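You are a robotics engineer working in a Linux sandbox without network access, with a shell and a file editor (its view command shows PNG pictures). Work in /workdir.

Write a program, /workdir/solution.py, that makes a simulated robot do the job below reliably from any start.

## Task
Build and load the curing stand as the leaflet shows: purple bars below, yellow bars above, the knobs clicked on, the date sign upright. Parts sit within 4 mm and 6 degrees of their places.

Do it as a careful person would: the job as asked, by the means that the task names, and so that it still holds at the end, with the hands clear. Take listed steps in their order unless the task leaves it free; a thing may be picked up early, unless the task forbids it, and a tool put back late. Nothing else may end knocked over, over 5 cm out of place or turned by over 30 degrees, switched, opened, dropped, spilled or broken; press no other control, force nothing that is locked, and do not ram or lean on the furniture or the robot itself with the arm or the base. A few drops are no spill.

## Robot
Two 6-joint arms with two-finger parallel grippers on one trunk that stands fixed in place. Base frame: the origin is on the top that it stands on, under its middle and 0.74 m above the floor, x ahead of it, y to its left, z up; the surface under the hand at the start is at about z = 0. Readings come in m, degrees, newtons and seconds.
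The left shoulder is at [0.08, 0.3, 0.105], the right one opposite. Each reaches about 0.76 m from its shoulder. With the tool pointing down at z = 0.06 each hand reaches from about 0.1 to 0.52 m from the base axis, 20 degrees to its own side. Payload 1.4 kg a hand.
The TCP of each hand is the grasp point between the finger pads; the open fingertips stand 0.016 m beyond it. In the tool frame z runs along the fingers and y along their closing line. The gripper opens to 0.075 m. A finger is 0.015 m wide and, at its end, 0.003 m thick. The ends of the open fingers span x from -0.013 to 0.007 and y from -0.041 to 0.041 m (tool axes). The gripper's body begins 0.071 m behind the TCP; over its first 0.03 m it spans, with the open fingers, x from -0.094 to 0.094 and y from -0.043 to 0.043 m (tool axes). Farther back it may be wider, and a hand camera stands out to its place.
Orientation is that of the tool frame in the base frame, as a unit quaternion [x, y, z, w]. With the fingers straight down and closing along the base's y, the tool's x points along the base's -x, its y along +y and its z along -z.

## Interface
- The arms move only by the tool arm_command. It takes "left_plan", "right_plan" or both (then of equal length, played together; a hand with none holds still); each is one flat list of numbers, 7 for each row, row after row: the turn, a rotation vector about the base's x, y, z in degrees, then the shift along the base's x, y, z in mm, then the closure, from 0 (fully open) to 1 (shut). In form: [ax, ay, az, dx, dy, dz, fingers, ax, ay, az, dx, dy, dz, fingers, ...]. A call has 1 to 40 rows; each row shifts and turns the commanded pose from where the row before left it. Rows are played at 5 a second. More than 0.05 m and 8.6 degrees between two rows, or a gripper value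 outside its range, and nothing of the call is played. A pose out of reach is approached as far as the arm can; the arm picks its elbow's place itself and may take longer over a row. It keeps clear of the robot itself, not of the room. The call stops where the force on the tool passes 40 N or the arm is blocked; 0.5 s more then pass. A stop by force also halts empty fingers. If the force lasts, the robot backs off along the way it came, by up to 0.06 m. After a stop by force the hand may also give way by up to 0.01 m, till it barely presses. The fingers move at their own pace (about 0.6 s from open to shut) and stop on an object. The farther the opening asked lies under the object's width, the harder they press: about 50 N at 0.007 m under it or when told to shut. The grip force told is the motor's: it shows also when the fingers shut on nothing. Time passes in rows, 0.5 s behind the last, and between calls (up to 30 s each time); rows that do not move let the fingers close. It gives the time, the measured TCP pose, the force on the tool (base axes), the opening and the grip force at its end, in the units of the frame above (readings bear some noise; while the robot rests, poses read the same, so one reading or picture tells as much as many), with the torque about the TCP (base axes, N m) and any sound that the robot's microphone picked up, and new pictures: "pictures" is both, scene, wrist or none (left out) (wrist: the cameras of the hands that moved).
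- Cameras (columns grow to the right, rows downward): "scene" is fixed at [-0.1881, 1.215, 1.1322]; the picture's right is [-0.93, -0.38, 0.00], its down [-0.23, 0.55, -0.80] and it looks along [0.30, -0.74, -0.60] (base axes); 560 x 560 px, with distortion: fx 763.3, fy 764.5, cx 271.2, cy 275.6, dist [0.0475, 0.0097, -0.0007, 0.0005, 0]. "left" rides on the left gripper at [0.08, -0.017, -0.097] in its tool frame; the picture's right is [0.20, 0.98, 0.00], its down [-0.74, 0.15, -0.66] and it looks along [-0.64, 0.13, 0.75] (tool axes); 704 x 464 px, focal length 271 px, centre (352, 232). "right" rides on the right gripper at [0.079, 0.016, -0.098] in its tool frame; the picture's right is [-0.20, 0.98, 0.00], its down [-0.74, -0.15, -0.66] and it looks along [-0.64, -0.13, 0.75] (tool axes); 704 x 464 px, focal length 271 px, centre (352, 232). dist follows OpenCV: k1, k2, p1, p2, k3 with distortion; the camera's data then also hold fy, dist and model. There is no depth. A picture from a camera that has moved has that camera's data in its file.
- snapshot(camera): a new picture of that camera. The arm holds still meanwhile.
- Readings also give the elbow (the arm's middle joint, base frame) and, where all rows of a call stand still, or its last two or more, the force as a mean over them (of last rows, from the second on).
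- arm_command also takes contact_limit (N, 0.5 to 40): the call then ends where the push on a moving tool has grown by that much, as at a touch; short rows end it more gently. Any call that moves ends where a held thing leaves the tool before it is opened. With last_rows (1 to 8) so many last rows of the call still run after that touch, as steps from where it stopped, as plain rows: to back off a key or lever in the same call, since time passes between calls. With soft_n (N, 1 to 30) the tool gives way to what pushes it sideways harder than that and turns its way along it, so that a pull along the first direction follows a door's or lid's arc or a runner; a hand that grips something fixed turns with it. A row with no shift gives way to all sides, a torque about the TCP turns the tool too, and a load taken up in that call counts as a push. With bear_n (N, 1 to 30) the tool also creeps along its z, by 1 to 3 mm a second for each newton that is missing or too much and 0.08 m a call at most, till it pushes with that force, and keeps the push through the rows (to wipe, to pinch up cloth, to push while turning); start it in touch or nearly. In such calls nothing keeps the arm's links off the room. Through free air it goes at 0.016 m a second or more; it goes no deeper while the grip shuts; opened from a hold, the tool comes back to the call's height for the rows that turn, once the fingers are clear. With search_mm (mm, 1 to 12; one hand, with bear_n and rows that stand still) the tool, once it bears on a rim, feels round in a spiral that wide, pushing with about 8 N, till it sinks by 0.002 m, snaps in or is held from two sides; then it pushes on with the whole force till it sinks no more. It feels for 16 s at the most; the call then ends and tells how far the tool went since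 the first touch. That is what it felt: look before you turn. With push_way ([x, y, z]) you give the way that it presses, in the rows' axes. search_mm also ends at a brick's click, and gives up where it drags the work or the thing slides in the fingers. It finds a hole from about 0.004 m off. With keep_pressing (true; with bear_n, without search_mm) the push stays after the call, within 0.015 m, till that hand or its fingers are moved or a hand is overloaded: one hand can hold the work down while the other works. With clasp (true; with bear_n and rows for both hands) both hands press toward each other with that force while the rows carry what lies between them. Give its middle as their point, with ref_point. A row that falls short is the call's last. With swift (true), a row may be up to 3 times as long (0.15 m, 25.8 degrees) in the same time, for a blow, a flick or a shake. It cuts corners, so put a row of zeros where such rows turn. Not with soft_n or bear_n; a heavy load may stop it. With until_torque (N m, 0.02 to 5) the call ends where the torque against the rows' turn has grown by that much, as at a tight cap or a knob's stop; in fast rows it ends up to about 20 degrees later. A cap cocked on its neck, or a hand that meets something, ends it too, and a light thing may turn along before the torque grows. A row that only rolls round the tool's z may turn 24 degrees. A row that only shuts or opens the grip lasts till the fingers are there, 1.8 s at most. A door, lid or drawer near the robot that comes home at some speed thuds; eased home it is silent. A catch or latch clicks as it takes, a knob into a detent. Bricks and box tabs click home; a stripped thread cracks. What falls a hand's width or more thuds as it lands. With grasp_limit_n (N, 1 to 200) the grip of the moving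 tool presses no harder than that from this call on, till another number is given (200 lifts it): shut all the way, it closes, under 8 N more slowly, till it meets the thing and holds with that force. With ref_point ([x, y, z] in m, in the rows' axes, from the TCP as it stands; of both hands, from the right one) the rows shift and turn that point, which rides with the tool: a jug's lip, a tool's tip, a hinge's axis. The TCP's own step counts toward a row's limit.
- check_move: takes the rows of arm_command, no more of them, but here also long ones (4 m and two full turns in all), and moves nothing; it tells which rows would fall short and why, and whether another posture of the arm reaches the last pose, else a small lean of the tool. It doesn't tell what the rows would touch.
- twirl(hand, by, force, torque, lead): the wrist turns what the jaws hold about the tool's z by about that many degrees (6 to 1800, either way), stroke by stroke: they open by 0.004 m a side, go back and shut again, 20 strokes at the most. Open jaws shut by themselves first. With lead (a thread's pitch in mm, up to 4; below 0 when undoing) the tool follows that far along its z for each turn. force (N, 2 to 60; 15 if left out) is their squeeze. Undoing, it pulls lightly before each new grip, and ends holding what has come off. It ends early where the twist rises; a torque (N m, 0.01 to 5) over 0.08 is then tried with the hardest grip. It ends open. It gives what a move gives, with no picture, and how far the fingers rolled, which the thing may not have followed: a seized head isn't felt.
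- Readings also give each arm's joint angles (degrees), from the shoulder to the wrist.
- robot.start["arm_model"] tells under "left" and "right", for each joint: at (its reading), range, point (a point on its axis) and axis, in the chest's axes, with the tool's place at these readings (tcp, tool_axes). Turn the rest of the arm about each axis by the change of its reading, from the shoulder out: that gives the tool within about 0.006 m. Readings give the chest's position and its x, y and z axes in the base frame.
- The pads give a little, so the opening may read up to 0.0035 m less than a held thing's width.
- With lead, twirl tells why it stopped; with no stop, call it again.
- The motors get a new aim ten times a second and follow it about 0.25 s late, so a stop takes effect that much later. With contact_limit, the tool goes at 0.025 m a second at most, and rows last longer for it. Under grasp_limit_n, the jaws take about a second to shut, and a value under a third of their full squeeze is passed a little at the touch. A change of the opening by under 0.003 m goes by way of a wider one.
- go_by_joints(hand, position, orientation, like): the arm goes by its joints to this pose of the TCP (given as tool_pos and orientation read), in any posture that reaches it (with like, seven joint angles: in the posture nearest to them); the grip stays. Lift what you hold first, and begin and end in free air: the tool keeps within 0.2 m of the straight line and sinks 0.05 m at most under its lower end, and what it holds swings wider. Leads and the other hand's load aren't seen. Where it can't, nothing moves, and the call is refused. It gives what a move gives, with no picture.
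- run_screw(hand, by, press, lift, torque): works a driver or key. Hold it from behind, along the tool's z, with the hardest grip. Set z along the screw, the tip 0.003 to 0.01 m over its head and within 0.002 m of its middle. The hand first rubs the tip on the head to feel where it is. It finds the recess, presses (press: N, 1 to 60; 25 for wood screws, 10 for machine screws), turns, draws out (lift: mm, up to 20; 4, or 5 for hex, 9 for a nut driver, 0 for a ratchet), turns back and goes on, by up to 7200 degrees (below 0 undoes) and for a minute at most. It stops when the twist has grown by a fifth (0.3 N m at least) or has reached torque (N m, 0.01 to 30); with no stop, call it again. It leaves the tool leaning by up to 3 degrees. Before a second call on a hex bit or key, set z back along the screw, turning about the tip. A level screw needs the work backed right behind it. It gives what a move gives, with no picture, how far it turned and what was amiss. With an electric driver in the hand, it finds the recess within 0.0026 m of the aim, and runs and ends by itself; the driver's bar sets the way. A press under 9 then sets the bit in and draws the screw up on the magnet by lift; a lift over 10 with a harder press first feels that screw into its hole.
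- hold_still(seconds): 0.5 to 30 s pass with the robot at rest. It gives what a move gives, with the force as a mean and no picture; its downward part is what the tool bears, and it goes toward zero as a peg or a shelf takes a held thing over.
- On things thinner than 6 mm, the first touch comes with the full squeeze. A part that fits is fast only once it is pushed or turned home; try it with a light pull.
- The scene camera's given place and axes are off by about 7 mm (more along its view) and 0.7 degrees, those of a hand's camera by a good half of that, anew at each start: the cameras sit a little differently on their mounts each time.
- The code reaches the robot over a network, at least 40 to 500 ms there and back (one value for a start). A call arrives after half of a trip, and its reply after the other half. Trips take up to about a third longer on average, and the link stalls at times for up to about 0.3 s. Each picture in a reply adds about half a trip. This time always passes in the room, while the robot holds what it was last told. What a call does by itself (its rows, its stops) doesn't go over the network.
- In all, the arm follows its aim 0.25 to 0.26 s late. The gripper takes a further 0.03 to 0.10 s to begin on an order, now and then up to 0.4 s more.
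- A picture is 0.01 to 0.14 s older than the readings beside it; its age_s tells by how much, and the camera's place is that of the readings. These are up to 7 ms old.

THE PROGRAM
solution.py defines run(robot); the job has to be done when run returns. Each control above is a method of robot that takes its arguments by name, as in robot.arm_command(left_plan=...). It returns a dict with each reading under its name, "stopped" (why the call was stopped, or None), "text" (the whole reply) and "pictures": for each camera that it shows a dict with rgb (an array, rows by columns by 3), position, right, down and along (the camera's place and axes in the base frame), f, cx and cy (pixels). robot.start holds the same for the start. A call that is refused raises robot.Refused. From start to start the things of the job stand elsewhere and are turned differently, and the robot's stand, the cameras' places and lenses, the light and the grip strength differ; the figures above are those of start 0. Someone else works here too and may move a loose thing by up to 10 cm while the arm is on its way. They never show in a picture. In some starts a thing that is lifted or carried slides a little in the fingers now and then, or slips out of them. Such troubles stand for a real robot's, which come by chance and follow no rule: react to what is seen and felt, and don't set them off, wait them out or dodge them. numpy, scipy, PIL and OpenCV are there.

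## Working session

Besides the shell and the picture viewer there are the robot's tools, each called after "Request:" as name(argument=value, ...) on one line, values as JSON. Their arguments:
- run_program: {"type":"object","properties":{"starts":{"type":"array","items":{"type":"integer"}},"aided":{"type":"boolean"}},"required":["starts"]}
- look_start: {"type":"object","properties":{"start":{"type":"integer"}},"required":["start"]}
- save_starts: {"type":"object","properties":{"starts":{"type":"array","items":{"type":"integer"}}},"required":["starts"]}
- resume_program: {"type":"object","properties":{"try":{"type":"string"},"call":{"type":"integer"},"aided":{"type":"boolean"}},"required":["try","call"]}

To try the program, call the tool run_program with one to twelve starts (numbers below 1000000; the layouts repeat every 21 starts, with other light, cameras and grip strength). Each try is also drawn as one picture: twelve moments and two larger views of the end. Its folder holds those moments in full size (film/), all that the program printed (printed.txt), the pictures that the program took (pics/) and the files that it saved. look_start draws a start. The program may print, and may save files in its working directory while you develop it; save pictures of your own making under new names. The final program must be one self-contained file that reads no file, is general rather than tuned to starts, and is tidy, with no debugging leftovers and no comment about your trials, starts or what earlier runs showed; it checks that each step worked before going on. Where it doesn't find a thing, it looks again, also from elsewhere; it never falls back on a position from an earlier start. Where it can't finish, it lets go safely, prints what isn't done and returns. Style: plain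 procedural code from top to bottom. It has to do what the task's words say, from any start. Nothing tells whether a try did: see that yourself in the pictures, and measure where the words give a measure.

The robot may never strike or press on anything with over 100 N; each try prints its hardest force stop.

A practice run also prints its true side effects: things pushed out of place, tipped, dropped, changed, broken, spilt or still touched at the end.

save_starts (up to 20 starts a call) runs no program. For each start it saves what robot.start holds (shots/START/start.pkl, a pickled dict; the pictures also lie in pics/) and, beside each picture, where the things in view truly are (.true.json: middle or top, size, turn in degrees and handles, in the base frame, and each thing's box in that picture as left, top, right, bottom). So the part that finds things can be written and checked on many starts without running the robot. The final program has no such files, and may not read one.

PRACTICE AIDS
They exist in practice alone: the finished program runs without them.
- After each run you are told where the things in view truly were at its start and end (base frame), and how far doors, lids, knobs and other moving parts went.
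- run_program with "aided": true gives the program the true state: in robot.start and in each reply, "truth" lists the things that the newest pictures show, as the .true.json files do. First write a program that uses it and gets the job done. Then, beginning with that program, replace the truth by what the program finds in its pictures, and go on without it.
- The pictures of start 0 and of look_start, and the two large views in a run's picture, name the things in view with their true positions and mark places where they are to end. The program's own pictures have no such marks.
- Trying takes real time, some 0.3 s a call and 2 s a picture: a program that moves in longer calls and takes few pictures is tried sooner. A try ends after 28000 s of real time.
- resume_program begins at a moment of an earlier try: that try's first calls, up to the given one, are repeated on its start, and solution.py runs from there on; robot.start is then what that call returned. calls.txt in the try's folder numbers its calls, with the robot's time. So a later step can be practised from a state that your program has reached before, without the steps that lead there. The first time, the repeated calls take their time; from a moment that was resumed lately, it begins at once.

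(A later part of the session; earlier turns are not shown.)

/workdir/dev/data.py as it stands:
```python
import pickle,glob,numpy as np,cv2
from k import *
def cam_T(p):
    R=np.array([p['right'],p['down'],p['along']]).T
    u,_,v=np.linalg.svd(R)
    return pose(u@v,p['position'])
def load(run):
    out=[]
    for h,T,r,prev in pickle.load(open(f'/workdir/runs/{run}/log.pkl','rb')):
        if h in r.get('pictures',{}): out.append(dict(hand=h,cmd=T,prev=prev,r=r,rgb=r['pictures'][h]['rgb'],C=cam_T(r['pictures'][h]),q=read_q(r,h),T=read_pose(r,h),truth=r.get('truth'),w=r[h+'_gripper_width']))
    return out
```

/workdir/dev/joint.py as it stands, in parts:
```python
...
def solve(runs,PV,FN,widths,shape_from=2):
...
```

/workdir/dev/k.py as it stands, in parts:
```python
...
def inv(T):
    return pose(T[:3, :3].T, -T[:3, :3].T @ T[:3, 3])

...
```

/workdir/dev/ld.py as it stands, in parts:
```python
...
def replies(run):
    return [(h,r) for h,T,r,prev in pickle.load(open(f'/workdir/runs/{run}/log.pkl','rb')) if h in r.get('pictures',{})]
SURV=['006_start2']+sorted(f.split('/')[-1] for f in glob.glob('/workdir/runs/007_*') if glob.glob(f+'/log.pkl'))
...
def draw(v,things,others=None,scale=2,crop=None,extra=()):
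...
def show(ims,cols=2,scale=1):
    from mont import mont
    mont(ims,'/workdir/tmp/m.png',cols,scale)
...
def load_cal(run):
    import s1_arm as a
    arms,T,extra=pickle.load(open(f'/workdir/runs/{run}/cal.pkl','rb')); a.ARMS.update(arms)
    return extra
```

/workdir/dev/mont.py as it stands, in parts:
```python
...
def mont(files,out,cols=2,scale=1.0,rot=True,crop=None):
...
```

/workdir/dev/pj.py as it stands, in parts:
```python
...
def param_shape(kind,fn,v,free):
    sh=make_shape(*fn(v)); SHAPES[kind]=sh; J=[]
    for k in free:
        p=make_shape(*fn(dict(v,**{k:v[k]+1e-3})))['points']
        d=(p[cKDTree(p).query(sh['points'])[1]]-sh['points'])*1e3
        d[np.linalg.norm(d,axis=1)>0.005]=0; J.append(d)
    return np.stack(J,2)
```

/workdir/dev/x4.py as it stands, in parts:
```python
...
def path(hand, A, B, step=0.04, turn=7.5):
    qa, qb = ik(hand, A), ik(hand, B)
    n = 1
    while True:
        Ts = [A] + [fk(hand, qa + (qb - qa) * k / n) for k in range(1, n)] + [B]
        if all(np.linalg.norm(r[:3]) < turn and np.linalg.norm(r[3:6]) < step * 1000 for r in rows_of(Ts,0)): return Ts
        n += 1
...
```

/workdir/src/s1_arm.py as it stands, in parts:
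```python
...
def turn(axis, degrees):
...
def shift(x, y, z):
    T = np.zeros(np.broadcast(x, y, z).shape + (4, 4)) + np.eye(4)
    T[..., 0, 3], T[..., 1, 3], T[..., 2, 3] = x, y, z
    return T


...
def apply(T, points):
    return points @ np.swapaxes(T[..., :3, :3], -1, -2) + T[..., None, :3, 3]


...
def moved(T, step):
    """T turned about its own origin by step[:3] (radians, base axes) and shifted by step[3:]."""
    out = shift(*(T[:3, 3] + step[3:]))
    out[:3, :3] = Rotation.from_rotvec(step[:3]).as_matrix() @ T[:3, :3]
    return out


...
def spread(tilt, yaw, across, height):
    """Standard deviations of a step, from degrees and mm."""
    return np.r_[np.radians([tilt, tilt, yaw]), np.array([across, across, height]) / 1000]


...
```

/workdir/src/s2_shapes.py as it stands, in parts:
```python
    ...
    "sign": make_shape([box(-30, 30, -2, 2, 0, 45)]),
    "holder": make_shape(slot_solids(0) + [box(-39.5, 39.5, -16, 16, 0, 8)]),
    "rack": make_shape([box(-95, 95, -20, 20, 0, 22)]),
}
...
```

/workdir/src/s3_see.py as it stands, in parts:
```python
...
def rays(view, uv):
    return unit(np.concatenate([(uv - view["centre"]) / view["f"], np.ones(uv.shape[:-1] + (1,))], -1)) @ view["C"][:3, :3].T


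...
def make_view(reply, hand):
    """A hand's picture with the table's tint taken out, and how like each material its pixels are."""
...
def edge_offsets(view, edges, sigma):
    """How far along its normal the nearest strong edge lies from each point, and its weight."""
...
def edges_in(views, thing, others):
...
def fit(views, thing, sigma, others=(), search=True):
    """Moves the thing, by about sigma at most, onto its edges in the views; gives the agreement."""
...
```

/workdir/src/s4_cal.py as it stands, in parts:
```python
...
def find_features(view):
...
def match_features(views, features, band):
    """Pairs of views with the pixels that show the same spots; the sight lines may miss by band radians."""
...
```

View /workdir/start0/pics/000_scene.png

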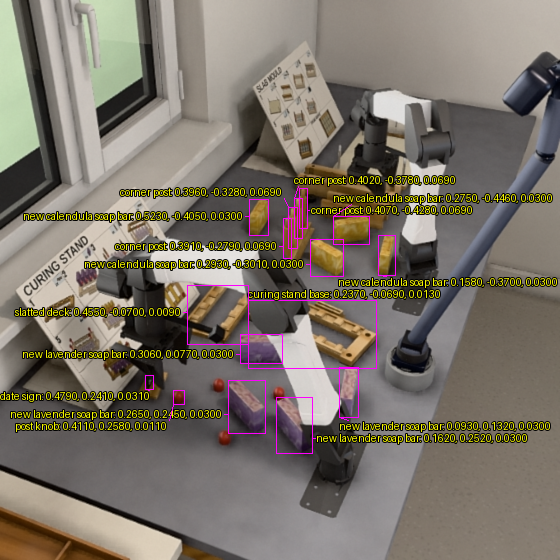

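```bash
cd /workdir; cat dev/mont.py; ls pics runs runs/007_start21 runs/007_start21/* | head -80; cat shots/4/pics/000_scene.true.json | head -c 2500; cat dev/geo.py | head -50
```

```text
import sys,cv2,numpy as np
def mont(files,out,cols=2,scale=1.0,rot=True,crop=None):
    ims=[]
    for f in files:
        im=cv2.imread(f) if isinstance(f,str) else f
        if crop: im=im[crop[1]:crop[3],crop[0]:crop[2]]
        if rot: im=im[::-1,::-1]
        if scale!=1: im=cv2.resize(im,None,fx=scale,fy=scale,interpolation=cv2.INTER_CUBIC if scale>1 else cv2.INTER_AREA)
        im=np.ascontiguousarray(im)
        if isinstance(f,str): cv2.putText(im,f.split('/')[-1][:-4],(4,14),0,0.5,(0,255,255),1)
        ims.append(im)
    h=max(i.shape[0] for i in ims); w=max(i.shape[1] for i in ims)
    rows=(len(ims)+cols-1)//cols
    M=np.zeros((h*rows,w*cols,3),np.uint8)
    for k,im in enumerate(ims): M[h*(k//cols):h*(k//cols)+im.shape[0],w*(k%cols):w*(k%cols)+im.shape[1]]=im
    cv2.imwrite(out,M)
if __name__=='__main__':
    import glob
    run=glob.glob(f'/workdir/runs/{int(sys.argv[1]):03d}_*')[0]
    cols=int(sys.argv[2]); scale=float(sys.argv[3])
    files=[f for n in sys.argv[4:] for f in sorted(glob.glob(f'{run}/pics/{int(n):03d}_*.png'))]
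    mont(files,'/workdir/tmp/m.png',cols,scale,rot=not any('scene' in f for f in files))
runs/007_start21/arms.pkl
runs/007_start21/cal.pkl
runs/007_start21/calls.txt
runs/007_start21/feat.pkl
runs/007_start21/film.png
runs/007_start21/fine.pkl
runs/007_start21/log.pkl
runs/007_start21/printed.txt
runs/007_start21/ref.pkl
runs/007_start21/solution.py

pics:

runs:
002_start1
003_start2
004_start2
005_start13
005_start14
005_start16
005_start6
006_start2
007_start21
007_start22
007_start24
007_start25
007_start26
007_start29
007_start32

runs/007_start21:
arms.pkl
cal.pkl
calls.txt
feat.pkl
film
film.png
fine.pkl
log.pkl
pics
printed.txt
ref.pkl
solution.py

runs/007_start21/film:
00_0s.png
01_24s.png
02_36s.png
03_60s.png
04_82s.png
05_94s.png
06_115s.png
07_131s.png
08_155s.png
09_185s.png
10_207s.png
11_244s.png

runs/007_start21/pics:
000_left.json
000_left.png
000_right.json
000_right.png
000_scene.json
000_scene.png
010_left.json
010_left.png
012_left.json
012_left.png
013_left.json
013_left.png
015_left.json
015_left.png
016_left.json
016_left.png
018_left.json
018_left.png
019_left.json
019_left.png
021_left.json
{"time_s": 0.0, "things": [{"name": "curing stand base", "centre": [0.302, 0.203, 0.013], "size": [0.272, 0.139, 0.026], "yaw": -89.0, "tilt": 0, "foot_top_z": [0.0, 0.026], "box": [231, 264, 338, 333]}, {"name": "slatted deck", "centre": [0.448, 0.237, 0.009], "size": [0.272, 0.11, 0.018], "yaw": 89.0, "tilt": 0, "foot_top_z": [0.0, 0.018], "box": [264, 244, 364, 310]}, {"name": "corner post", "centre": [0.494, 0.047, 0.069], "size": [0.02, 0.02, 0.126], "yaw": -109.0, "tilt": 0, "foot_top_z": [0.006, 0.132], "box": [375, 260, 387, 300]}, {"name": "corner post", "centre": [0.478, 0.0, 0.069], "size": [0.02, 0.02, 0.126], "yaw": -109.0, "tilt": 0, "foot_top_z":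 [0.006, 0.132], "box": [384, 272, 397, 312]}, {"name": "corner post", "centre": [0.463, -0.048, 0.069], "size": [0.02, 0.02, 0.126], "yaw": -109.0, "tilt": 0, "foot_top_z": [0.006, 0.132], "box": [396, 283, 409, 325]}, {"name": "corner post", "centre": [0.447, -0.095, 0.069], "size": [0.02, 0.02, 0.126], "yaw": -109.0, "tilt": 0, "foot_top_z": [0.006, 0.132]}, {"name": "new lavender soap bar", "centre": [0.413, 0.431, 0.03], "size": [0.089, 0.025, 0.06], "yaw": 6.0, "tilt": 0, "foot_top_z": [0.0, 0.06], "box": [241, 224, 270, 258]}, {"name": "new lavender soap bar", "centre": [0.265, 0.524, 0.03], "size": [0.089, 0.025, 0.06], "yaw": -156.0, "tilt": 0, "foot_top_z": [0.0, 0.06], "box": [179, 227, 205, 263]}, {"name": "new lavender soap bar", "centre": [0.171, 0.609, 0.03], "size": [0.089, 0.025, 0.06], "yaw": -2.0, "tilt": 0, "foot_top_z": [0.0, 0.06], "box": [129, 236, 147, 260]}, {"name": "new lavender soap bar", "centre": [0.049, 0.495, 0.03], "size": [0.089, 0.025, 0.06], "yaw": -107.0, "tilt": 0, "foot_top_z": [0.0, 0.06], "box": [118, 260, 138, 300]}, {"name": "new calendula soap bar", "centre": [0.234, 0.034, 0.03], "size": [0.089, 0.025, 0.06], "yaw": 2.0, "tilt": 0, "foot_top_z": [0.0, 0.06], "box": [287, 322, 324, 364]}, {"name": "new calendula soap bar", "centre": [0.319, -0.053, 0.03], "size": [0.089, 0.025, 0.06], "yaw": -154.0, "tilt": 0, "foot_top_z": [0.0, 0.06], "box": [348, 324, 372, 371]}, {"name": "new calendula soap bar", "centre": [0.124, -0.083, 0.03], "size": [0.089, 0.025, 0.06], "yaw": 101.0, "tilt": 0, "foot_top_z": [0.0, 0.06], "box": [284, 374, 327, 421]}, {"name": "new calendula soap bar", "centre": [0.215, -0.047, 0.03], "size": [0.089, 0.025, 0.06], "yaw": -106.0, "tilt": 0, "foot_top_z": [0.0, 0.06], "box": [309, 342, 340, 392]}, {"name":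 "date sign", "centre": [0.47from e import *
from data import *
import armfit,sys
BASE=dict(H=18,Xi=108,hx=122,hy=41,hr=6.5,Yo=51.5,Yl=47,Hl=24,Hr=16.5,Yr=28.3,dt=7.1,db=10,Hd=23.5,p=48,ch=3,e0=86.5,e1=101,px=39.8,pz=7,py=84.5,sx=33,sy0=69,sy1=83.5,sz=25,ix=30.5,iy0=73.5,iy1=79,L=136,W=55,Yd=28.4,zr=0.01)
DECK=dict(BASE,H=11,hr=6,Hl=18,Hr=10,Hd=17)
def frame(v,holder):
    globals().update(v)
    S=[]
    for s in (1,-1):
        S+=[box(s*Xi,s*L,-W,W,0,H),box(-Xi,Xi,s*Yr,s*Yo,zr,Hr),box(-Xi,Xi,s*Yl,s*Yo,Hr,Hl)]
        c=db-dt
        for a,b in [(-e1,-e0),(-p-db,-p+db),(-db,db),(p-db,p+db),(e0,e1)]:
            S.append(np.vstack([box(a,b,s*Yd,s*Yl,Hr,Hd-ch),box(a+c,b-c,s*(Yd+c),s*Yl,Hd,Hd)[::2]]))
    if holder: S+=[box(-px,px,-py,-Yo,0,pz),box(-sx,sx,-iy0,-sy0,pz,sz),box(-sx,sx,-sy1,-iy1,pz,sz),box(-sx,-ix,-iy1,-iy0,pz,sz),box(ix,sx,-iy1,-iy0,pz,sz)]
    return S,[(a*hx,b*hy,H,hr) for a in (1,-1) for b in (1,-1)]
def pts(sh,S,Hs):
    return np.array([(S[int(k)][int(a)]*(1-t)+S[int(k)][int(b)]*t) if k>=0 else np.array(Hs[int(a)][:3])+Hs[int(a)][3]*ring(1,0)[int(b)] for k,a,b,t in sh['src']])/1000
def param_jac(fn,v):
    S,Hs=fn(v); sh=make_shape(S,Hs); P0=pts(sh,S,Hs)
    return sh,np.stack([pts(sh,*fn(dict(v,**{k:v[k]+1})))-P0 for k in v],2)
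def mkview(d):
    m=np.ones((464,704),np.uint8)
    if d['w']<0.02: cv2.fillPoly(m,[np.array([[340,175],[365,175],[455,300],[530,400],[530,464],[170,464],[170,400],[250,300]])],0)
    else: m[160:,110:590]=0
    return dict(clear=m>0,img=cv2.GaussianBlur(d['rgb'].astype(np.float32),(0,0),0.6))
def draw(rgb,uvs,scale=3,crop=None):
    im=cv2.resize(rgb[:,:,::-1],None,fx=scale,fy=scale,interpolation=cv2.INTER_CUBIC)
    for uv in uvs:
        for p in uv: cv2.circle(im,tuple((((p+.5)*scale-.5)*16).astype(int)),12,(255,0,0),-1,cv2.LINE_AA,4)
    if crop is None:
        a=np.vstack(uvs); crop=np.r_[np.maximum(a.min(0)-10,0),a.max(0)+10]
    crop=(np.array(crop)*scale).astype(int)
    return im[crop[1]:crop[3],crop[0]:crop[2]]
def truth_pose(d,name):
    t=[t for t in d['truth'] if t['name']==name][0]
    T=pose(rz(np.radians(t['yaw'])),t['centre'][:2]+[0])
    return T@pose(np.eye(3),[0,0.0145*(name[0]=='c'),0])
if __name__=='__main__':
    views=[];objs=[]
    for run in ['005_start16','005_start13','005_start6']:
        D,x,_=pickle.load(open(f'../runs/{run}/fit.pkl','rb'))
        o=len(objs); objs+=[truth_pose(D[0],'curing stand base'),truth_pose(D[0],'slatted deck')]
        for d in D:
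            S=d['S'].copy(); S[:3,3]*=1+x[6]; S=armfit.vec(x[:6])@S
            if np.linalg.norm(S[:3,3]-objs[o][:3,3])<0.33: views.append(dict(mkview(d),C=S,C0=S.copy(),o=o,rgb=d['rgb']))
    print(len(views))
    V=[dict(BASE),dict(DECK)]; nb=len(BASE); names=list(BASE)
    for it,sig in enumerate([4,4,3,3,2,2,1.5,1.5,1,1,1,1,.8,.8,.8,.8,.8]):
        sh=[param_jac(lambda v:frame(v,k==0),V[k]) for k in (0,1)]
        N=2*nb+6*len(objs)+6*len(views); Hm=np.zeros((N,N)); g=np.zeros(N); es=[]
```

```bash
cd /workdir/dev; cat > t_a.py <<'E'
from ld import *
from s4_cal import *
R=replies(sys.argv[1])[:16]
show([r['pictures'][h]['rgb'][:,:,::-1] for h,r in R],4,0.62)
print([k for k in R[0][1].keys()]); print(R[3][1]['text'])
E
python t_a.py 007_start24; cat ../runs/007_start24/calls.txt | head -20 | cut -c1-200
```

```text
['stopped', 'text', 't', 'left_tool_pos', 'left_orientation', 'left_ft_force', 'left_mean force', 'left_ft_torque', 'left_gripper_width', 'left_grip_force', 'left_joint angles', 'left_elbow', 'right_tool_pos', 'right_orientation', 'right_ft_force', 'right_mean force', 'right_ft_torque', 'right_gripper_width', 'right_grip_force', 'right_joint angles', 'right_elbow', "left joints allow a turn about the tool's z of", 'chest position', 'chest axes', 'truth', 'pictures']
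t: 27.7
left_tool_pos: [0.1951, 0.5381, 0.2074]
left_orientation: [0.952, 0.083, 0.294, -0.016]
left_ft_force: [-0.4, -0.2, 0.0]
left_mean force: [-0.15, 0.1, 0.43]
left_ft_torque: [0.04, 0.05, -0.01]
left_gripper_width: 0.0
left_grip_force: 35.6
left_joint angles: [-88.3, -13.2, 0.0, 109.8, 76.8, 56.3, 103.8]
left_elbow: [0.0591, 0.2601, 0.3621]
right_tool_pos: [0.2647, -0.3751, 0.2694]
right_orientation: [0.169, 0.946, -0.05, 0.271]
right_ft_force: [0.5, 0.5, -0.2]
right_mean force: [0.32, 0.11, -0.44]
right_ft_torque: [0.0, 0.02, -0.02]
right_gripper_width: 0.075
right_grip_force: 0.1
right_joint angles: [-19.9, -21.7, 0.0, 90.0, 79.7, 90.4, 0.2]
right_elbow: [-0.0131, -0.274, 0.3499]
left joints allow a turn about the tool's z of: [240.0, -10.0]
chest position: [0.0001, -0.0001, 0.1052]
chest axes: [[1.0, 0.0, 0.0], [0.0, 1.0, 0.0], [0.0, 0.0, 1.0]]
1 0.9 s arm_command
2 1.9 s arm_command
3 2.9 s arm_command
4 5.0 s arm_command
5 6.0 s arm_command
6 7.0 s arm_command
7 7.9 s arm_command
8 9.9 s arm_command
9 13.3 s arm_command
10 16.2 s arm_command
11 24.9 s arm_command
12 27.7 s arm_command
13 31.0 s arm_command
14 33.5 s arm_command
15 38.4 s arm_command
16 42.7 s arm_command
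17 48.6 s arm_command
18 52.1 s arm_command
19 55.0 s arm_command
20 63.8 s arm_command
```

View /workdir/tmp/m.png

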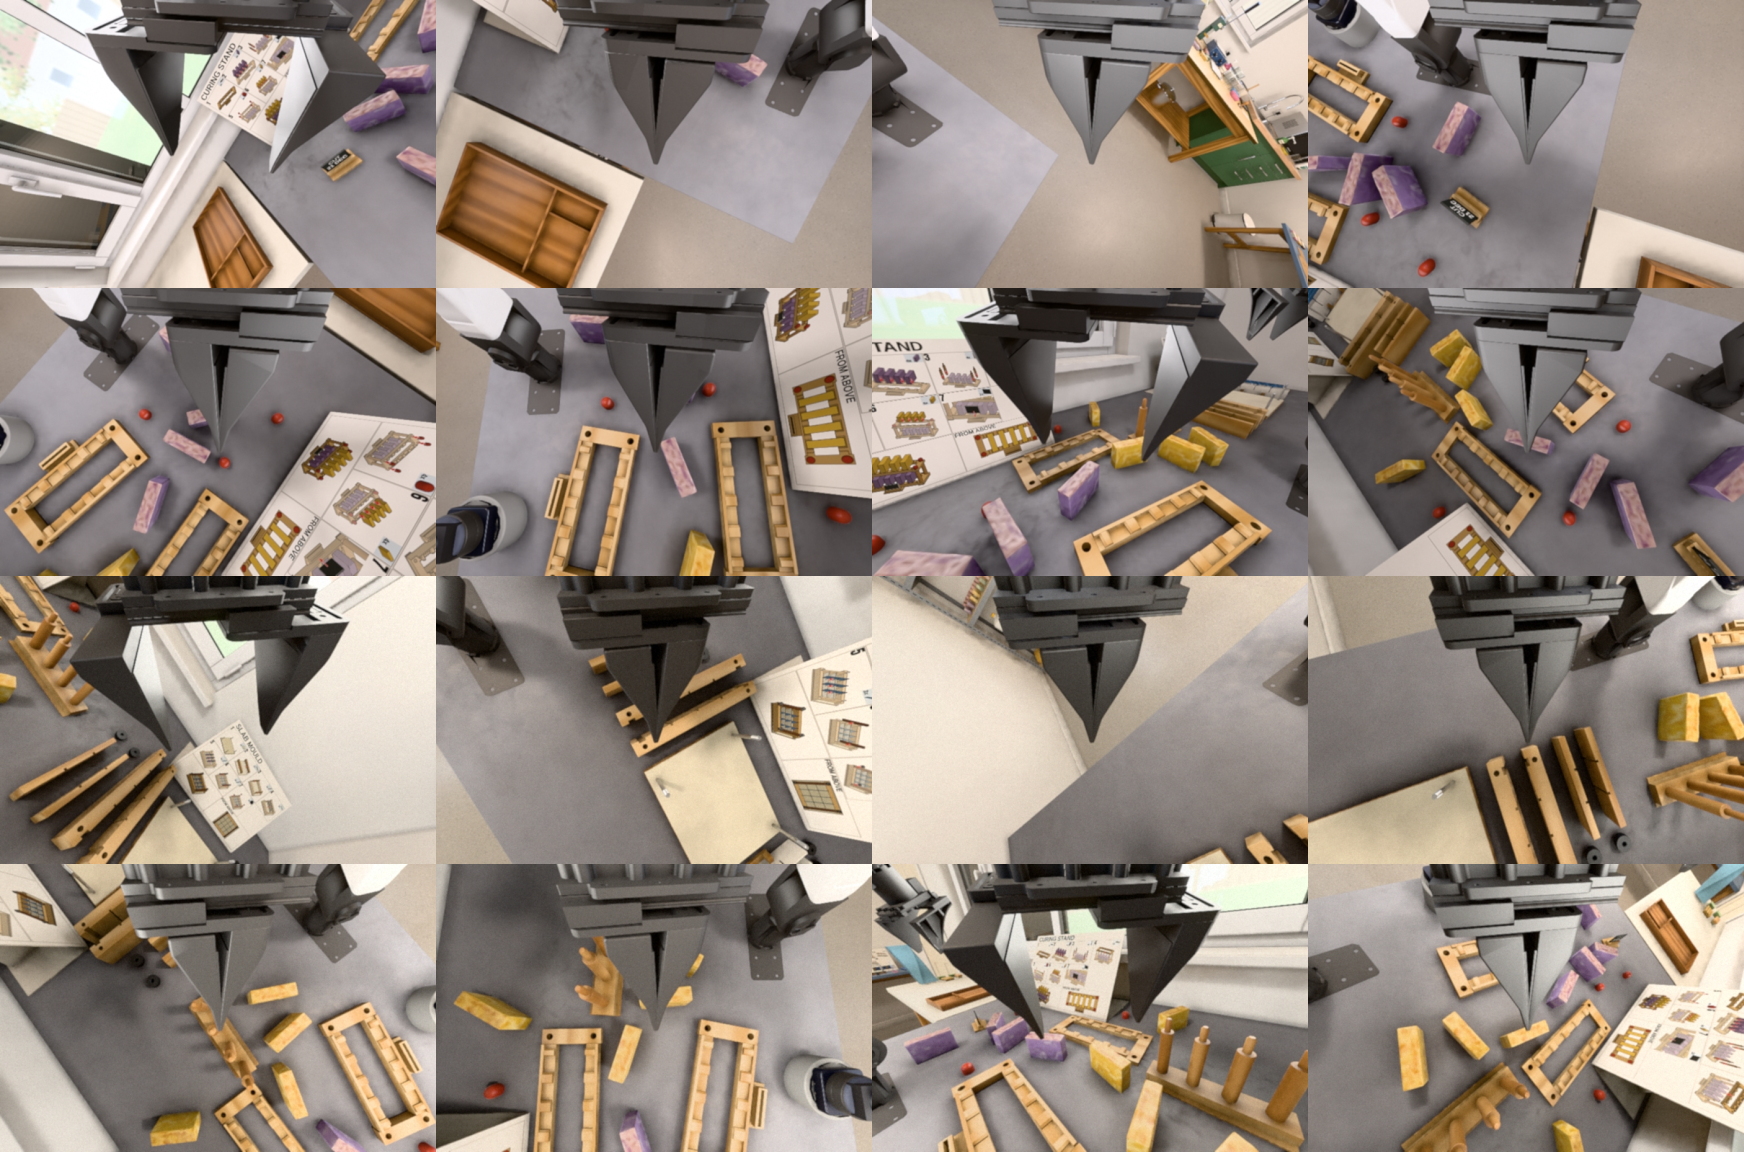

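```bash
cd /workdir/dev; cat pj.py joint.py t_small.py
```

```text
from ld import *
from s3_see import *
from scipy.spatial import cKDTree
def param_shape(kind,fn,v,free):
    sh=make_shape(*fn(v)); SHAPES[kind]=sh; J=[]
    for k in free:
        p=make_shape(*fn(dict(v,**{k:v[k]+1e-3})))['points']
        d=(p[cKDTree(p).query(sh['points'])[1]]-sh['points'])*1e3
        d[np.linalg.norm(d,axis=1)>0.005]=0; J.append(d)
    return np.stack(J,2)
from pj import *
from s4_cal import *
import s1_arm,copy
def frame(v,base):
    S=[]; g=type('o',(),v)
    for s in (1,-1):
        S+=[box(s*g.Xi,s*136,-55,55,g.feet,g.block),box(-g.Xi,g.Xi,s*g.Yr,s*g.Yo,g.rail,g.floor),box(-g.Xi,g.Xi,s*g.Yl,s*g.Yo,g.floor,g.top)]
        for a,b in ((-g.e1,-g.e0),(-48-g.db,-48+g.db),(-g.db,g.db),(48-g.db,48+g.db),(g.e0,g.e1)):
            S.append(np.vstack([box(a,b,s*g.Yr,s*g.Yl,g.floor,g.top-g.ch),box(a+g.c,b-g.c,s*(g.Yr+g.c2),s*g.Yl,g.top,g.top)]))
    if base: S+=slot(g,g.y)+[box(-g.px,g.px,-g.py,-g.Yo,0,g.pz)]
    return S,[(x,y,g.block,g.hr) for x,y in CORNERS]
def slot(g,y): return [box(-g.sx,g.sx,y-g.sy,y-g.iy,g.pz,g.sz),box(-g.sx,g.sx,y+g.iy,y+g.sy,g.pz,g.sz),box(-g.sx,-g.ix,y-g.iy,y+g.iy,g.pz,g.sz),box(g.ix,g.sx,y-g.iy,y+g.iy,g.pz,g.sz)]
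F=dict(Xi=108,feet=2,rail=2.5,block=19,floor=18.5,top=25.5,Yr=28.3,Yo=51.5,Yl=47,e0=86,e1=101,db=10,ch=3,c=3,c2=3,hr=6.3)
PV=dict(base=dict(F,y=-76.2,sx=33,sy=7.4,iy=2.9,ix=30.5,pz=8,sz=26,px=39.5,py=84),deck=dict(F,feet=0,rail=.5,block=11.5,floor=11,top=18,hr=5.8),bar=dict(l=44.5,w=12.5,h=30))
FN=dict(base=lambda v:frame(v,1),deck=lambda v:frame(v,0),bar=lambda v:([box(-v['l'],v['l'],-v['w'],v['w'],-30,v['h'])],))
def solve(runs,PV,FN,widths,shape_from=2):
    names=[(k,p) for k in PV for p in PV[k]]; n=len(names)
    for it,width in enumerate(widths):
        PJ={k:param_shape(k,FN[k],PV[k],list(PV[k])) for k in PV}
        if 'bar' in PV: SHAPES['purple']=SHAPES['yellow']=SHAPES['bar']
        HG=np.eye(n)*(1 if it>=shape_from else 1e6); gG=np.zeros(n); keep=[]
        for r in runs:
            ARMS.update(r['arms']); s1_arm.GIVE[:]=r['give']; V,TT=r['V'],r['TT']; m=31+3*len(TT); N=n+m
            H=np.zeros((N,N)); g=np.zeros(N); H[n:n+24,n:n+24],g[n:n+24]=calibration_prior()
            H[n+24:,n+24:]=np.diag(np.r_[.02,.02,.01,.03,.05,.2,.3,np.tile([.05,.005,.005],len(TT))]**-2.)
            for v in V: place_view(v)
            for v in V:
                cam=np.zeros((6,N+6)); cam[:,n:n+24]=camera_jacobian(v); k=12*list(SIDE).index(v['hand']); cam[:,N:]=np.eye(6)
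                cam[:,n+27:n+31]=(cam[:,n+k:n+k+6]*sag(v['hand'],v['read'])/np.where(r['give']==0,1,r['give']))[:,1:5]
                v['C']=moved(v['C'],v['slack']); Hv=np.zeros((N+6,N+6)); gv=np.zeros(N+6); Hv[N:,N:]=np.diag(PLAY**-2); gv[N:]=-v['slack']/PLAY**2
                for j,t in enumerate(TT):
                    kk='bar' if t['kind'] in('purple','yellow') else t['kind']
                    for _,e in edges_in([v],t,TT):
                        J=-np.vstack([cam[:3],cam[3:]+np.cross(cam[:3].T,t['T'][:3,3]-v['C'][:3,3]).T]); J[2:5,n+31+3*j:n+34+3*j]+=np.eye(3)
                        J[0,n+24]+=1; J[1,n+25]+=1; J[5,n+24:n+27]+=[t['T'][1,3],.3-t['T'][0,3],1]
                        off,w=edge_offsets(v,e,width); w=w*min(1,150/len(w))/(.6*width)**2; A=e['J']@J
                        if kk in PV:
                            c=[i for i,a in enumerate(names) if a[0]==kk]; A[:,c]=np.einsum('ni,nij->nj',e['J'][:,3:]@t['T'][:3,:3],PJ[kk][e['index']])
                        Hv+=A.T@(A*w[:,None]); gv+=A.T@(w*off)
                K=np.linalg.solve(Hv[N:,N:],np.c_[Hv[N:,:N],gv[N:]]); v['K']=K; H+=Hv[:N,:N]-Hv[:N,N:]@K[:,:N]; g+=gv[:N]-Hv[:N,N:]@K[:,N]
            K=np.linalg.solve(H[n:,n:],np.c_[H[n:,:n],g[n:]]); r['K']=K; r['sd']=np.sqrt(np.diag(np.linalg.inv(H[n:,n:]))); HG+=H[:n,:n]-H[:n,n:]@K[:,:n]; gG+=g[:n]-H[:n,n:]@K[:,n]
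        xG=np.linalg.solve(HG,gG)
        for (k,p),d in zip(names,xG): PV[k][p]+=d
        for r in runs:
            x=r['K'][:,n]-r['K'][:,:n]@xG; ARMS.update(r['arms']); adjust_arms(x[:24],[]); r['give'][1:5]+=x[27:31]; r['stand']+=x[24:27]
            for v in r['V']: v['slack']=v['slack']+v['K'][:,-1]-v['K'][:,:-1]@np.r_[xG,x]
            for j,t in enumerate(r['TT']): t['T']=moved(t['T'],np.r_[x[24],x[25],x[31+3*j:34+3*j],x[24:27]@[t['T'][1,3],.3-t['T'][0,3],1]])
    for k in PV: print(k,{p:round(float(a),1) for p,a in PV[k].items()})
    for r in runs:
        s=np.array([v['slack'] for v in r['V']])
        print(r['run'],'stand',np.r_[np.degrees(r['stand'][:2]),r['stand'][2]*1e3],'+-',np.r_[np.degrees(r['sd'][24:26]),r['sd'][26]*1e3],'give',r['give'][1:5].round(3),'+-',r['sd'][27:31],'slack %.2f %.2f'%(np.degrees(s[:,:3].std()),s[:,3:].std()*1e3),'\n    ',*[r['arms'][h]['offsets'] for h in SIDE])
def prep(run,pick=lambda R:R):
    arms,TT=pickle.load(open(f'../runs/{run}/feat.pkl','rb')); ARMS.update(arms); V=[]
    for h,r in pick(replies(run)):
        v=make_view(r,h); v['like']={}; v['slack']=np.zeros(6); V.append(v)
    p=np.array([t['T'][:3,3] for t in TT]); z=np.array([.03*(t['kind'] in('purple','yellow')) for t in TT]); A=np.c_[p[:,1],.3-p[:,0],np.ones(len(p))]; st=np.linalg.lstsq(A,p[:,2]-z)[0]
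    for t,a,b in zip(TT,A,z): t['T']=moved(t['T'],np.r_[st[:2],0,0,0,a@st+b-t['T'][2,3]])
    return dict(run=run,arms=arms,TT=TT,V=V,give=s1_arm.GIVE.copy(),stand=st)
if __name__=='__main__':
    runs=[prep(r) for r in['005_start16','005_start13','005_start6','006_start2','007_start21','007_start22']]
    solve(runs,PV,FN,[3,3,2.5,2,2,1.5,1.5,1.2,1,1,.8,.8,.8],4)
    pickle.dump(PV,open('../tmp/PV.pkl','wb'))
    r=runs[2]; ARMS.update(r['arms']); b=[t for t in r['TT'] if t['kind']=='base'][0]
    vs=sorted(r['V'],key=lambda v:np.linalg.norm(v['C'][:3,3]-b['T'][:3,3]))
    show([draw(vs[0],r['TT'],scale=2.6)],1)
from ld import *
from s4_cal import *
run='006_start2'; R=replies(run); AL=load_cal(run); ims=[]
for k,kind in((17,'post'),(18,'post'),(25,'sign'),(23,'sign'),(31,'knob'),(33,'post')):
    v=make_view(R[k][1],R[k][0]); T=[t for t in AL if t['kind']==kind]
    if kind=='post' and k==33: T=[max(T,key=lambda t:t['T'][1,3])]
    if kind=='sign': T=T+[dict(kind='holder',T=T[0]['T']@shift(0,0,-.008))]
    im=draw(v,T,scale=3,crop='auto'); f=min(600/im.shape[1],520/im.shape[0]); ims.append(cv2.resize(im,None,fx=f,fy=f))
show(ims,3)
```

```bash
cd /workdir/dev; cat > pf.py <<'E'
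from pj import *
def pfit(kind,fn,P,inst,widths,free=None,sig=spread(.001,3,8,.001)):
    free=free or list(P); n=len(free)
    for it,width in enumerate(widths):
        PJ=param_shape(kind,fn,P,free); N=n+6*len(inst)
        H=np.diag(np.r_[np.ones(n)*(.3 if it>1 else 1e6),np.tile(sig**-2,len(inst))]); g=np.zeros(N)
        for j,(V,t,O) in enumerate(inst):
            for v,e in edges_in(V,t,O):
                off,w=edge_offsets(v,e,width); w=w*min(1,150/len(w))/(.6*width)**2
                A=np.zeros((len(w),N)); A[:,n+6*j:n+6*j+6]=e['J']; A[:,:n]=np.einsum('ni,nij->nj',e['J'][:,3:]@t['T'][:3,:3],PJ[e['index']])
                H+=A.T@(A*w[:,None]); g+=A.T@(w*off)
        x=np.linalg.solve(H,g)
        for k,d in zip(free,x): P[k]+=d
        for j,(V,t,O) in enumerate(inst): t['T']=moved(t['T'],x[n+6*j:n+6*j+6])
    print({k:round(float(v),1) for k,v in P.items()})
def zoom(v,T,O=None,w=560,h=420):
    im=draw(v,T,O,scale=4,crop='auto'); f=min(w/im.shape[1],h/im.shape[0]); return cv2.resize(im,None,fx=f,fy=f,interpolation=cv2.INTER_AREA)
E
cat > t_b.py <<'E'
from pf import *
run='006_start2'; R=replies(run); AL=load_cal(run); ims=[]
P=[t for t in AL if t['kind']=='post']; print([t['T'][:3,3] for t in P])
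V=[make_view(r,h) for h,r in R[:29]]
for t in P: fit(V,t,spread(.01,.01,3,.01),P)
c=np.mean([t['T'][:3,3] for t in P],0); d=P[0]['T'][:3,3]-P[1]['T'][:3,3]
rack=dict(kind='rack',T=shift(c[0],c[1],0)@turn(Z,np.degrees(np.arctan2(d[1],d[0]))))
s=[t for t in AL if t['kind']=='sign'][0]; fit(V,s,spread(.01,2,3,.01)); ho=dict(kind='holder',T=s['T']@shift(0,0,-.008))
for k in (16,18,20): ims.append(zoom(V[k],[rack]+P))
for k in (22,25,27): ims.append(zoom(V[k],[ho,s]))
show(ims,3)
E
python t_b.py
```

```text
[array([ 0.41, -0.05,  0.01]), array([ 0.41, -0.1 ,  0.01]), array([ 0.4 , -0.15,  0.01]), array([ 0.4 , -0.2 ,  0.01])]
```

View /workdir/tmp/m.png

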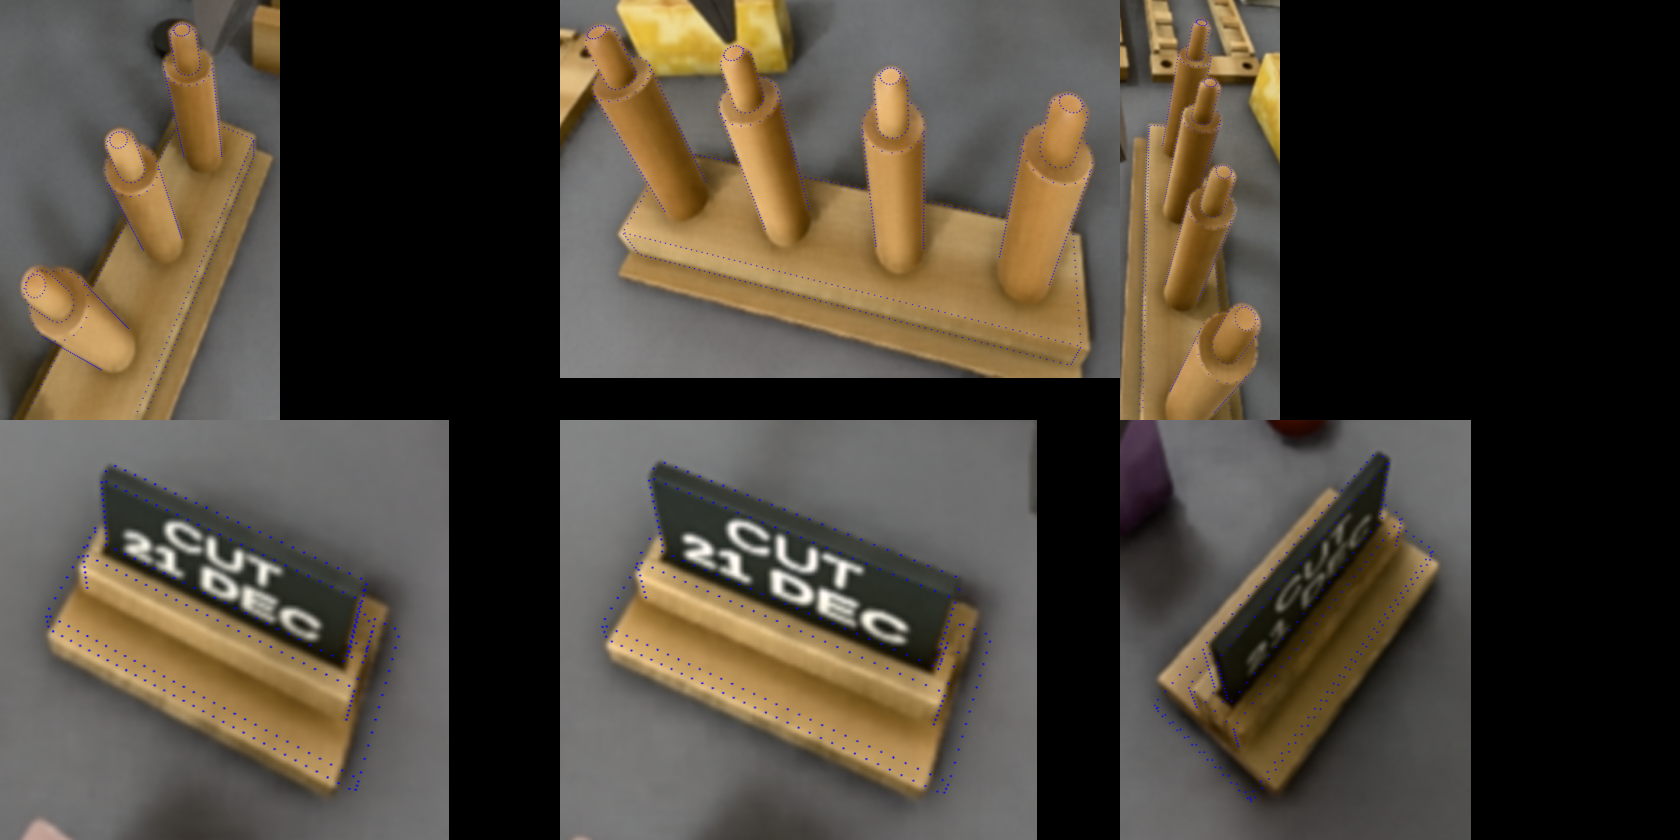

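```bash
cd /workdir/dev; cat >> t_b.py <<'E'
PR=dict(l=95,w=19,h=22,L=95,W=34,H=6)
fr=lambda p:([box(-p['l'],p['l'],-p['w'],p['w'],p['H'],p['h']),box(-p['L'],p['L'],-p['W'],p['W'],0,p['H'])],)
pfit('rack',fr,PR,[(V[8:22],rack,P)],[3,3,3,2.5,2,2,1.5,1.5,1,1,1])
PH=dict(L=36,W=21,H=7,sx=33.5,sy=7,sz=26)
fh=lambda p:([box(-p['sx'],p['sx'],-p['sy'],p['sy'],p['H'],p['sz']),box(-p['L'],p['L'],-p['W'],p['W'],0,p['H'])],)
pfit('holder',fh,PH,[(V[:8]+V[22:29],ho,[s])],[3,3,3,2.5,2,2,1.5,1.5,1,1,1])
PS=dict(l=30,w=2,h=45)
pfit('sign',lambda p:([box(-p['l'],p['l'],-p['w'],p['w'],0,p['h'])],),PS,[(V[22:29],s,[ho])],[2,2,1.5,1.5,1,1,1])
print([apply(inv(rack['T']),t['T'][None,:3,3])*1e3 for t in P],(inv(ho['T'])@s['T'])[:3,3]*1e3)
ims=[zoom(V[k],[rack]+P) for k in (16,18,20)]+[zoom(V[k],[ho,s]) for k in (22,25,27)]
show(ims,3)
E
python t_b.py
```

```text
[array([ 0.41, -0.05,  0.01]), array([ 0.41, -0.1 ,  0.01]), array([ 0.4 , -0.15,  0.01]), array([ 0.4 , -0.2 ,  0.01])]
{'l': 97.8, 'w': 20.3, 'h': 20.5, 'L': 97.0, 'W': 33.0, 'H': 5.5}
{'L': 35.6, 'W': 19.9, 'H': 8.7, 'sx': 33.6, 'sy': 7.8, 'sz': 32.1}
{'l': 29.8, 'w': 2.0, 'h': 44.3}
[array([[75.11,  0.19,  6.  ]]), array([[25.13,  0.23,  6.  ]]), array([[-24.82,  -0.13,   6.  ]]), array([[-74.87,  -0.23,   6.  ]])] [ 0.17 -0.03  8.  ]
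```

View /workdir/tmp/m.png

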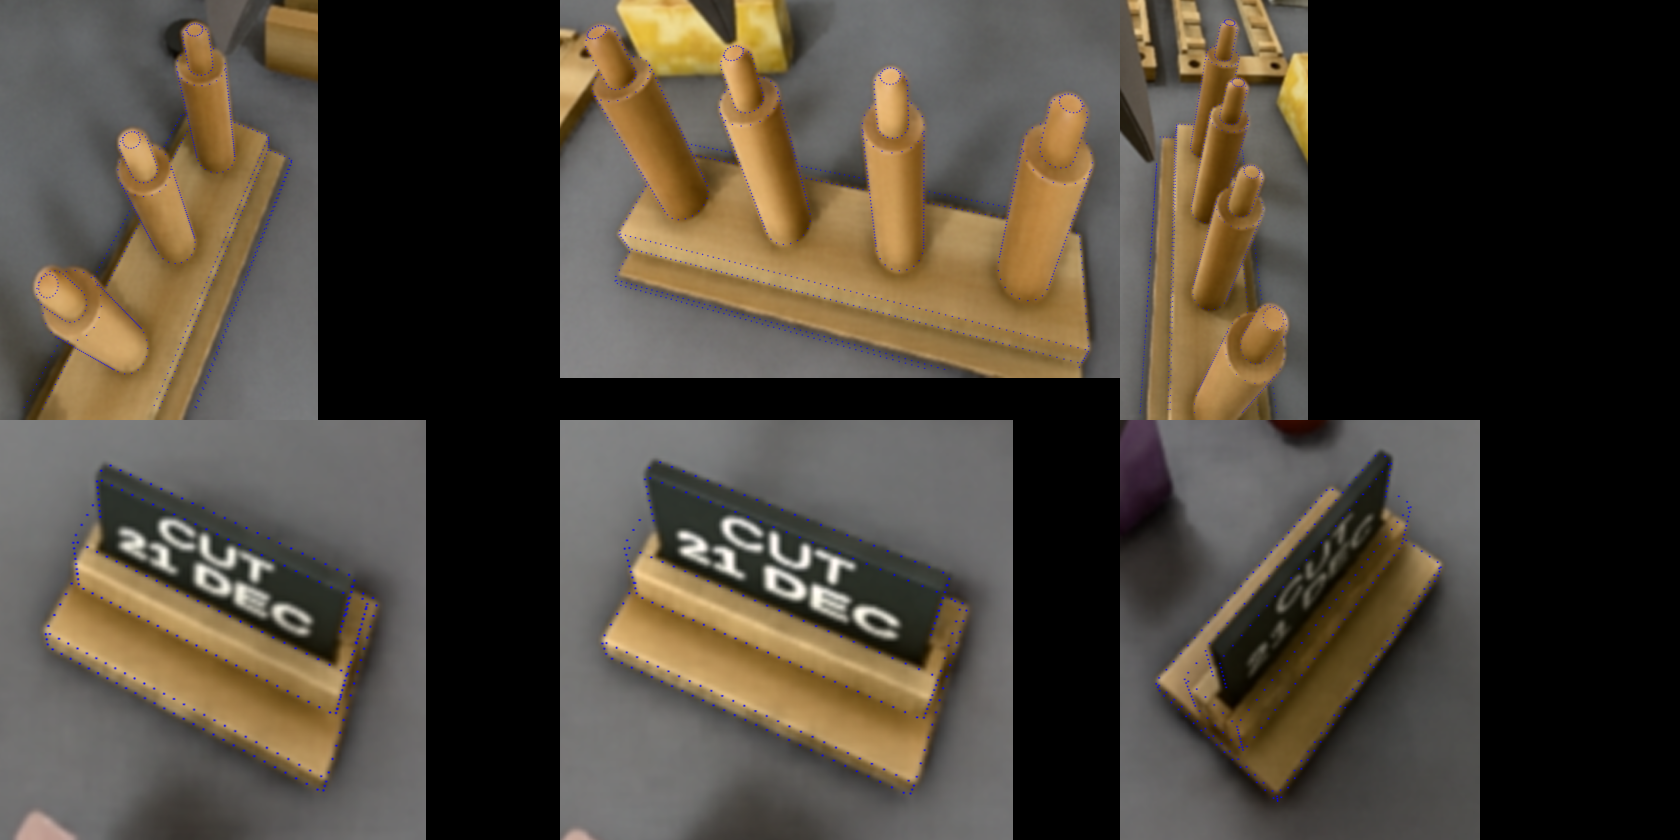

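```bash
cd /workdir/dev; sed -i 's/box(-39.5, 39.5, -16, 16, 0, 8)/box(-36, 36, -20, 20, 0, 8)/; s/make_shape(\[box(-95, 95, -20, 20, 0, 22)\])/make_shape([box(-97, 97, -20, 20, 6, 22), box(-97, 97, -30, 30, 0, 6)])/' ../src/s2_shapes.py
cat > t_c.py <<'E'
from pf import *
from s4_cal import *
import matplotlib; matplotlib.use('Agg'); import matplotlib.pyplot as plt
fig,ax=plt.subplots(2,4,figsize=(18,10))
for n,run in enumerate(SURV[1:5]):
    R=replies(run)[:16]; AL=load_cal(run); V=[make_view(r,h) for h,r in R]
    pairs=match_features(V,[find_features(v) for v in V],0.01); P=[]
    for a,b,ua,ub in pairs:
        ra,rb,l=rays(a,ua),rays(b,ub),b['C'][:3,3]-a['C'][:3,3]; nn=np.cross(ra,rb); t=(np.cross(l,rb)*nn).sum(1)/(nn**2).sum(1)
        P.append((a['C'][:3,3]+ra*t[:,None])[np.linalg.norm(nn,axis=1)>.15])
    P=np.vstack(P); P=P[(abs(P[:,0]-.4)<.6)&(abs(P[:,1])<1.1)&(P[:,2]>-.02)&(P[:,2]<.4)]
    ax[0,n].scatter(P[:,0],P[:,1],c=P[:,2],s=4,cmap='jet',vmin=0,vmax=.3); ax[0,n].set_aspect(1); ax[0,n].grid(); ax[1,n].scatter(P[:,0],P[:,2],c=P[:,1],s=4,cmap='jet'); ax[1,n].set_aspect(1); ax[1,n].grid()
plt.tight_layout(); plt.savefig('../tmp/p.png',dpi=80)
E
python t_c.py 2>&1 | tail -3; python - <<'E'
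import sys; sys.path.insert(0,'/workdir/dev')
from mont import mont
mont([f'/workdir/shots/{k}/pics/000_scene.png' for k in (1,3,5,7,8,11,13,18)],'/workdir/tmp/m.png',4,0.85,rot=False)
E
```

```text
    import matplotlib; matplotlib.use('Agg'); import matplotlib.pyplot as plt
    ^^^^^^^^^^^^^^^^^
ModuleNotFoundError: No module named 'matplotlib'
```

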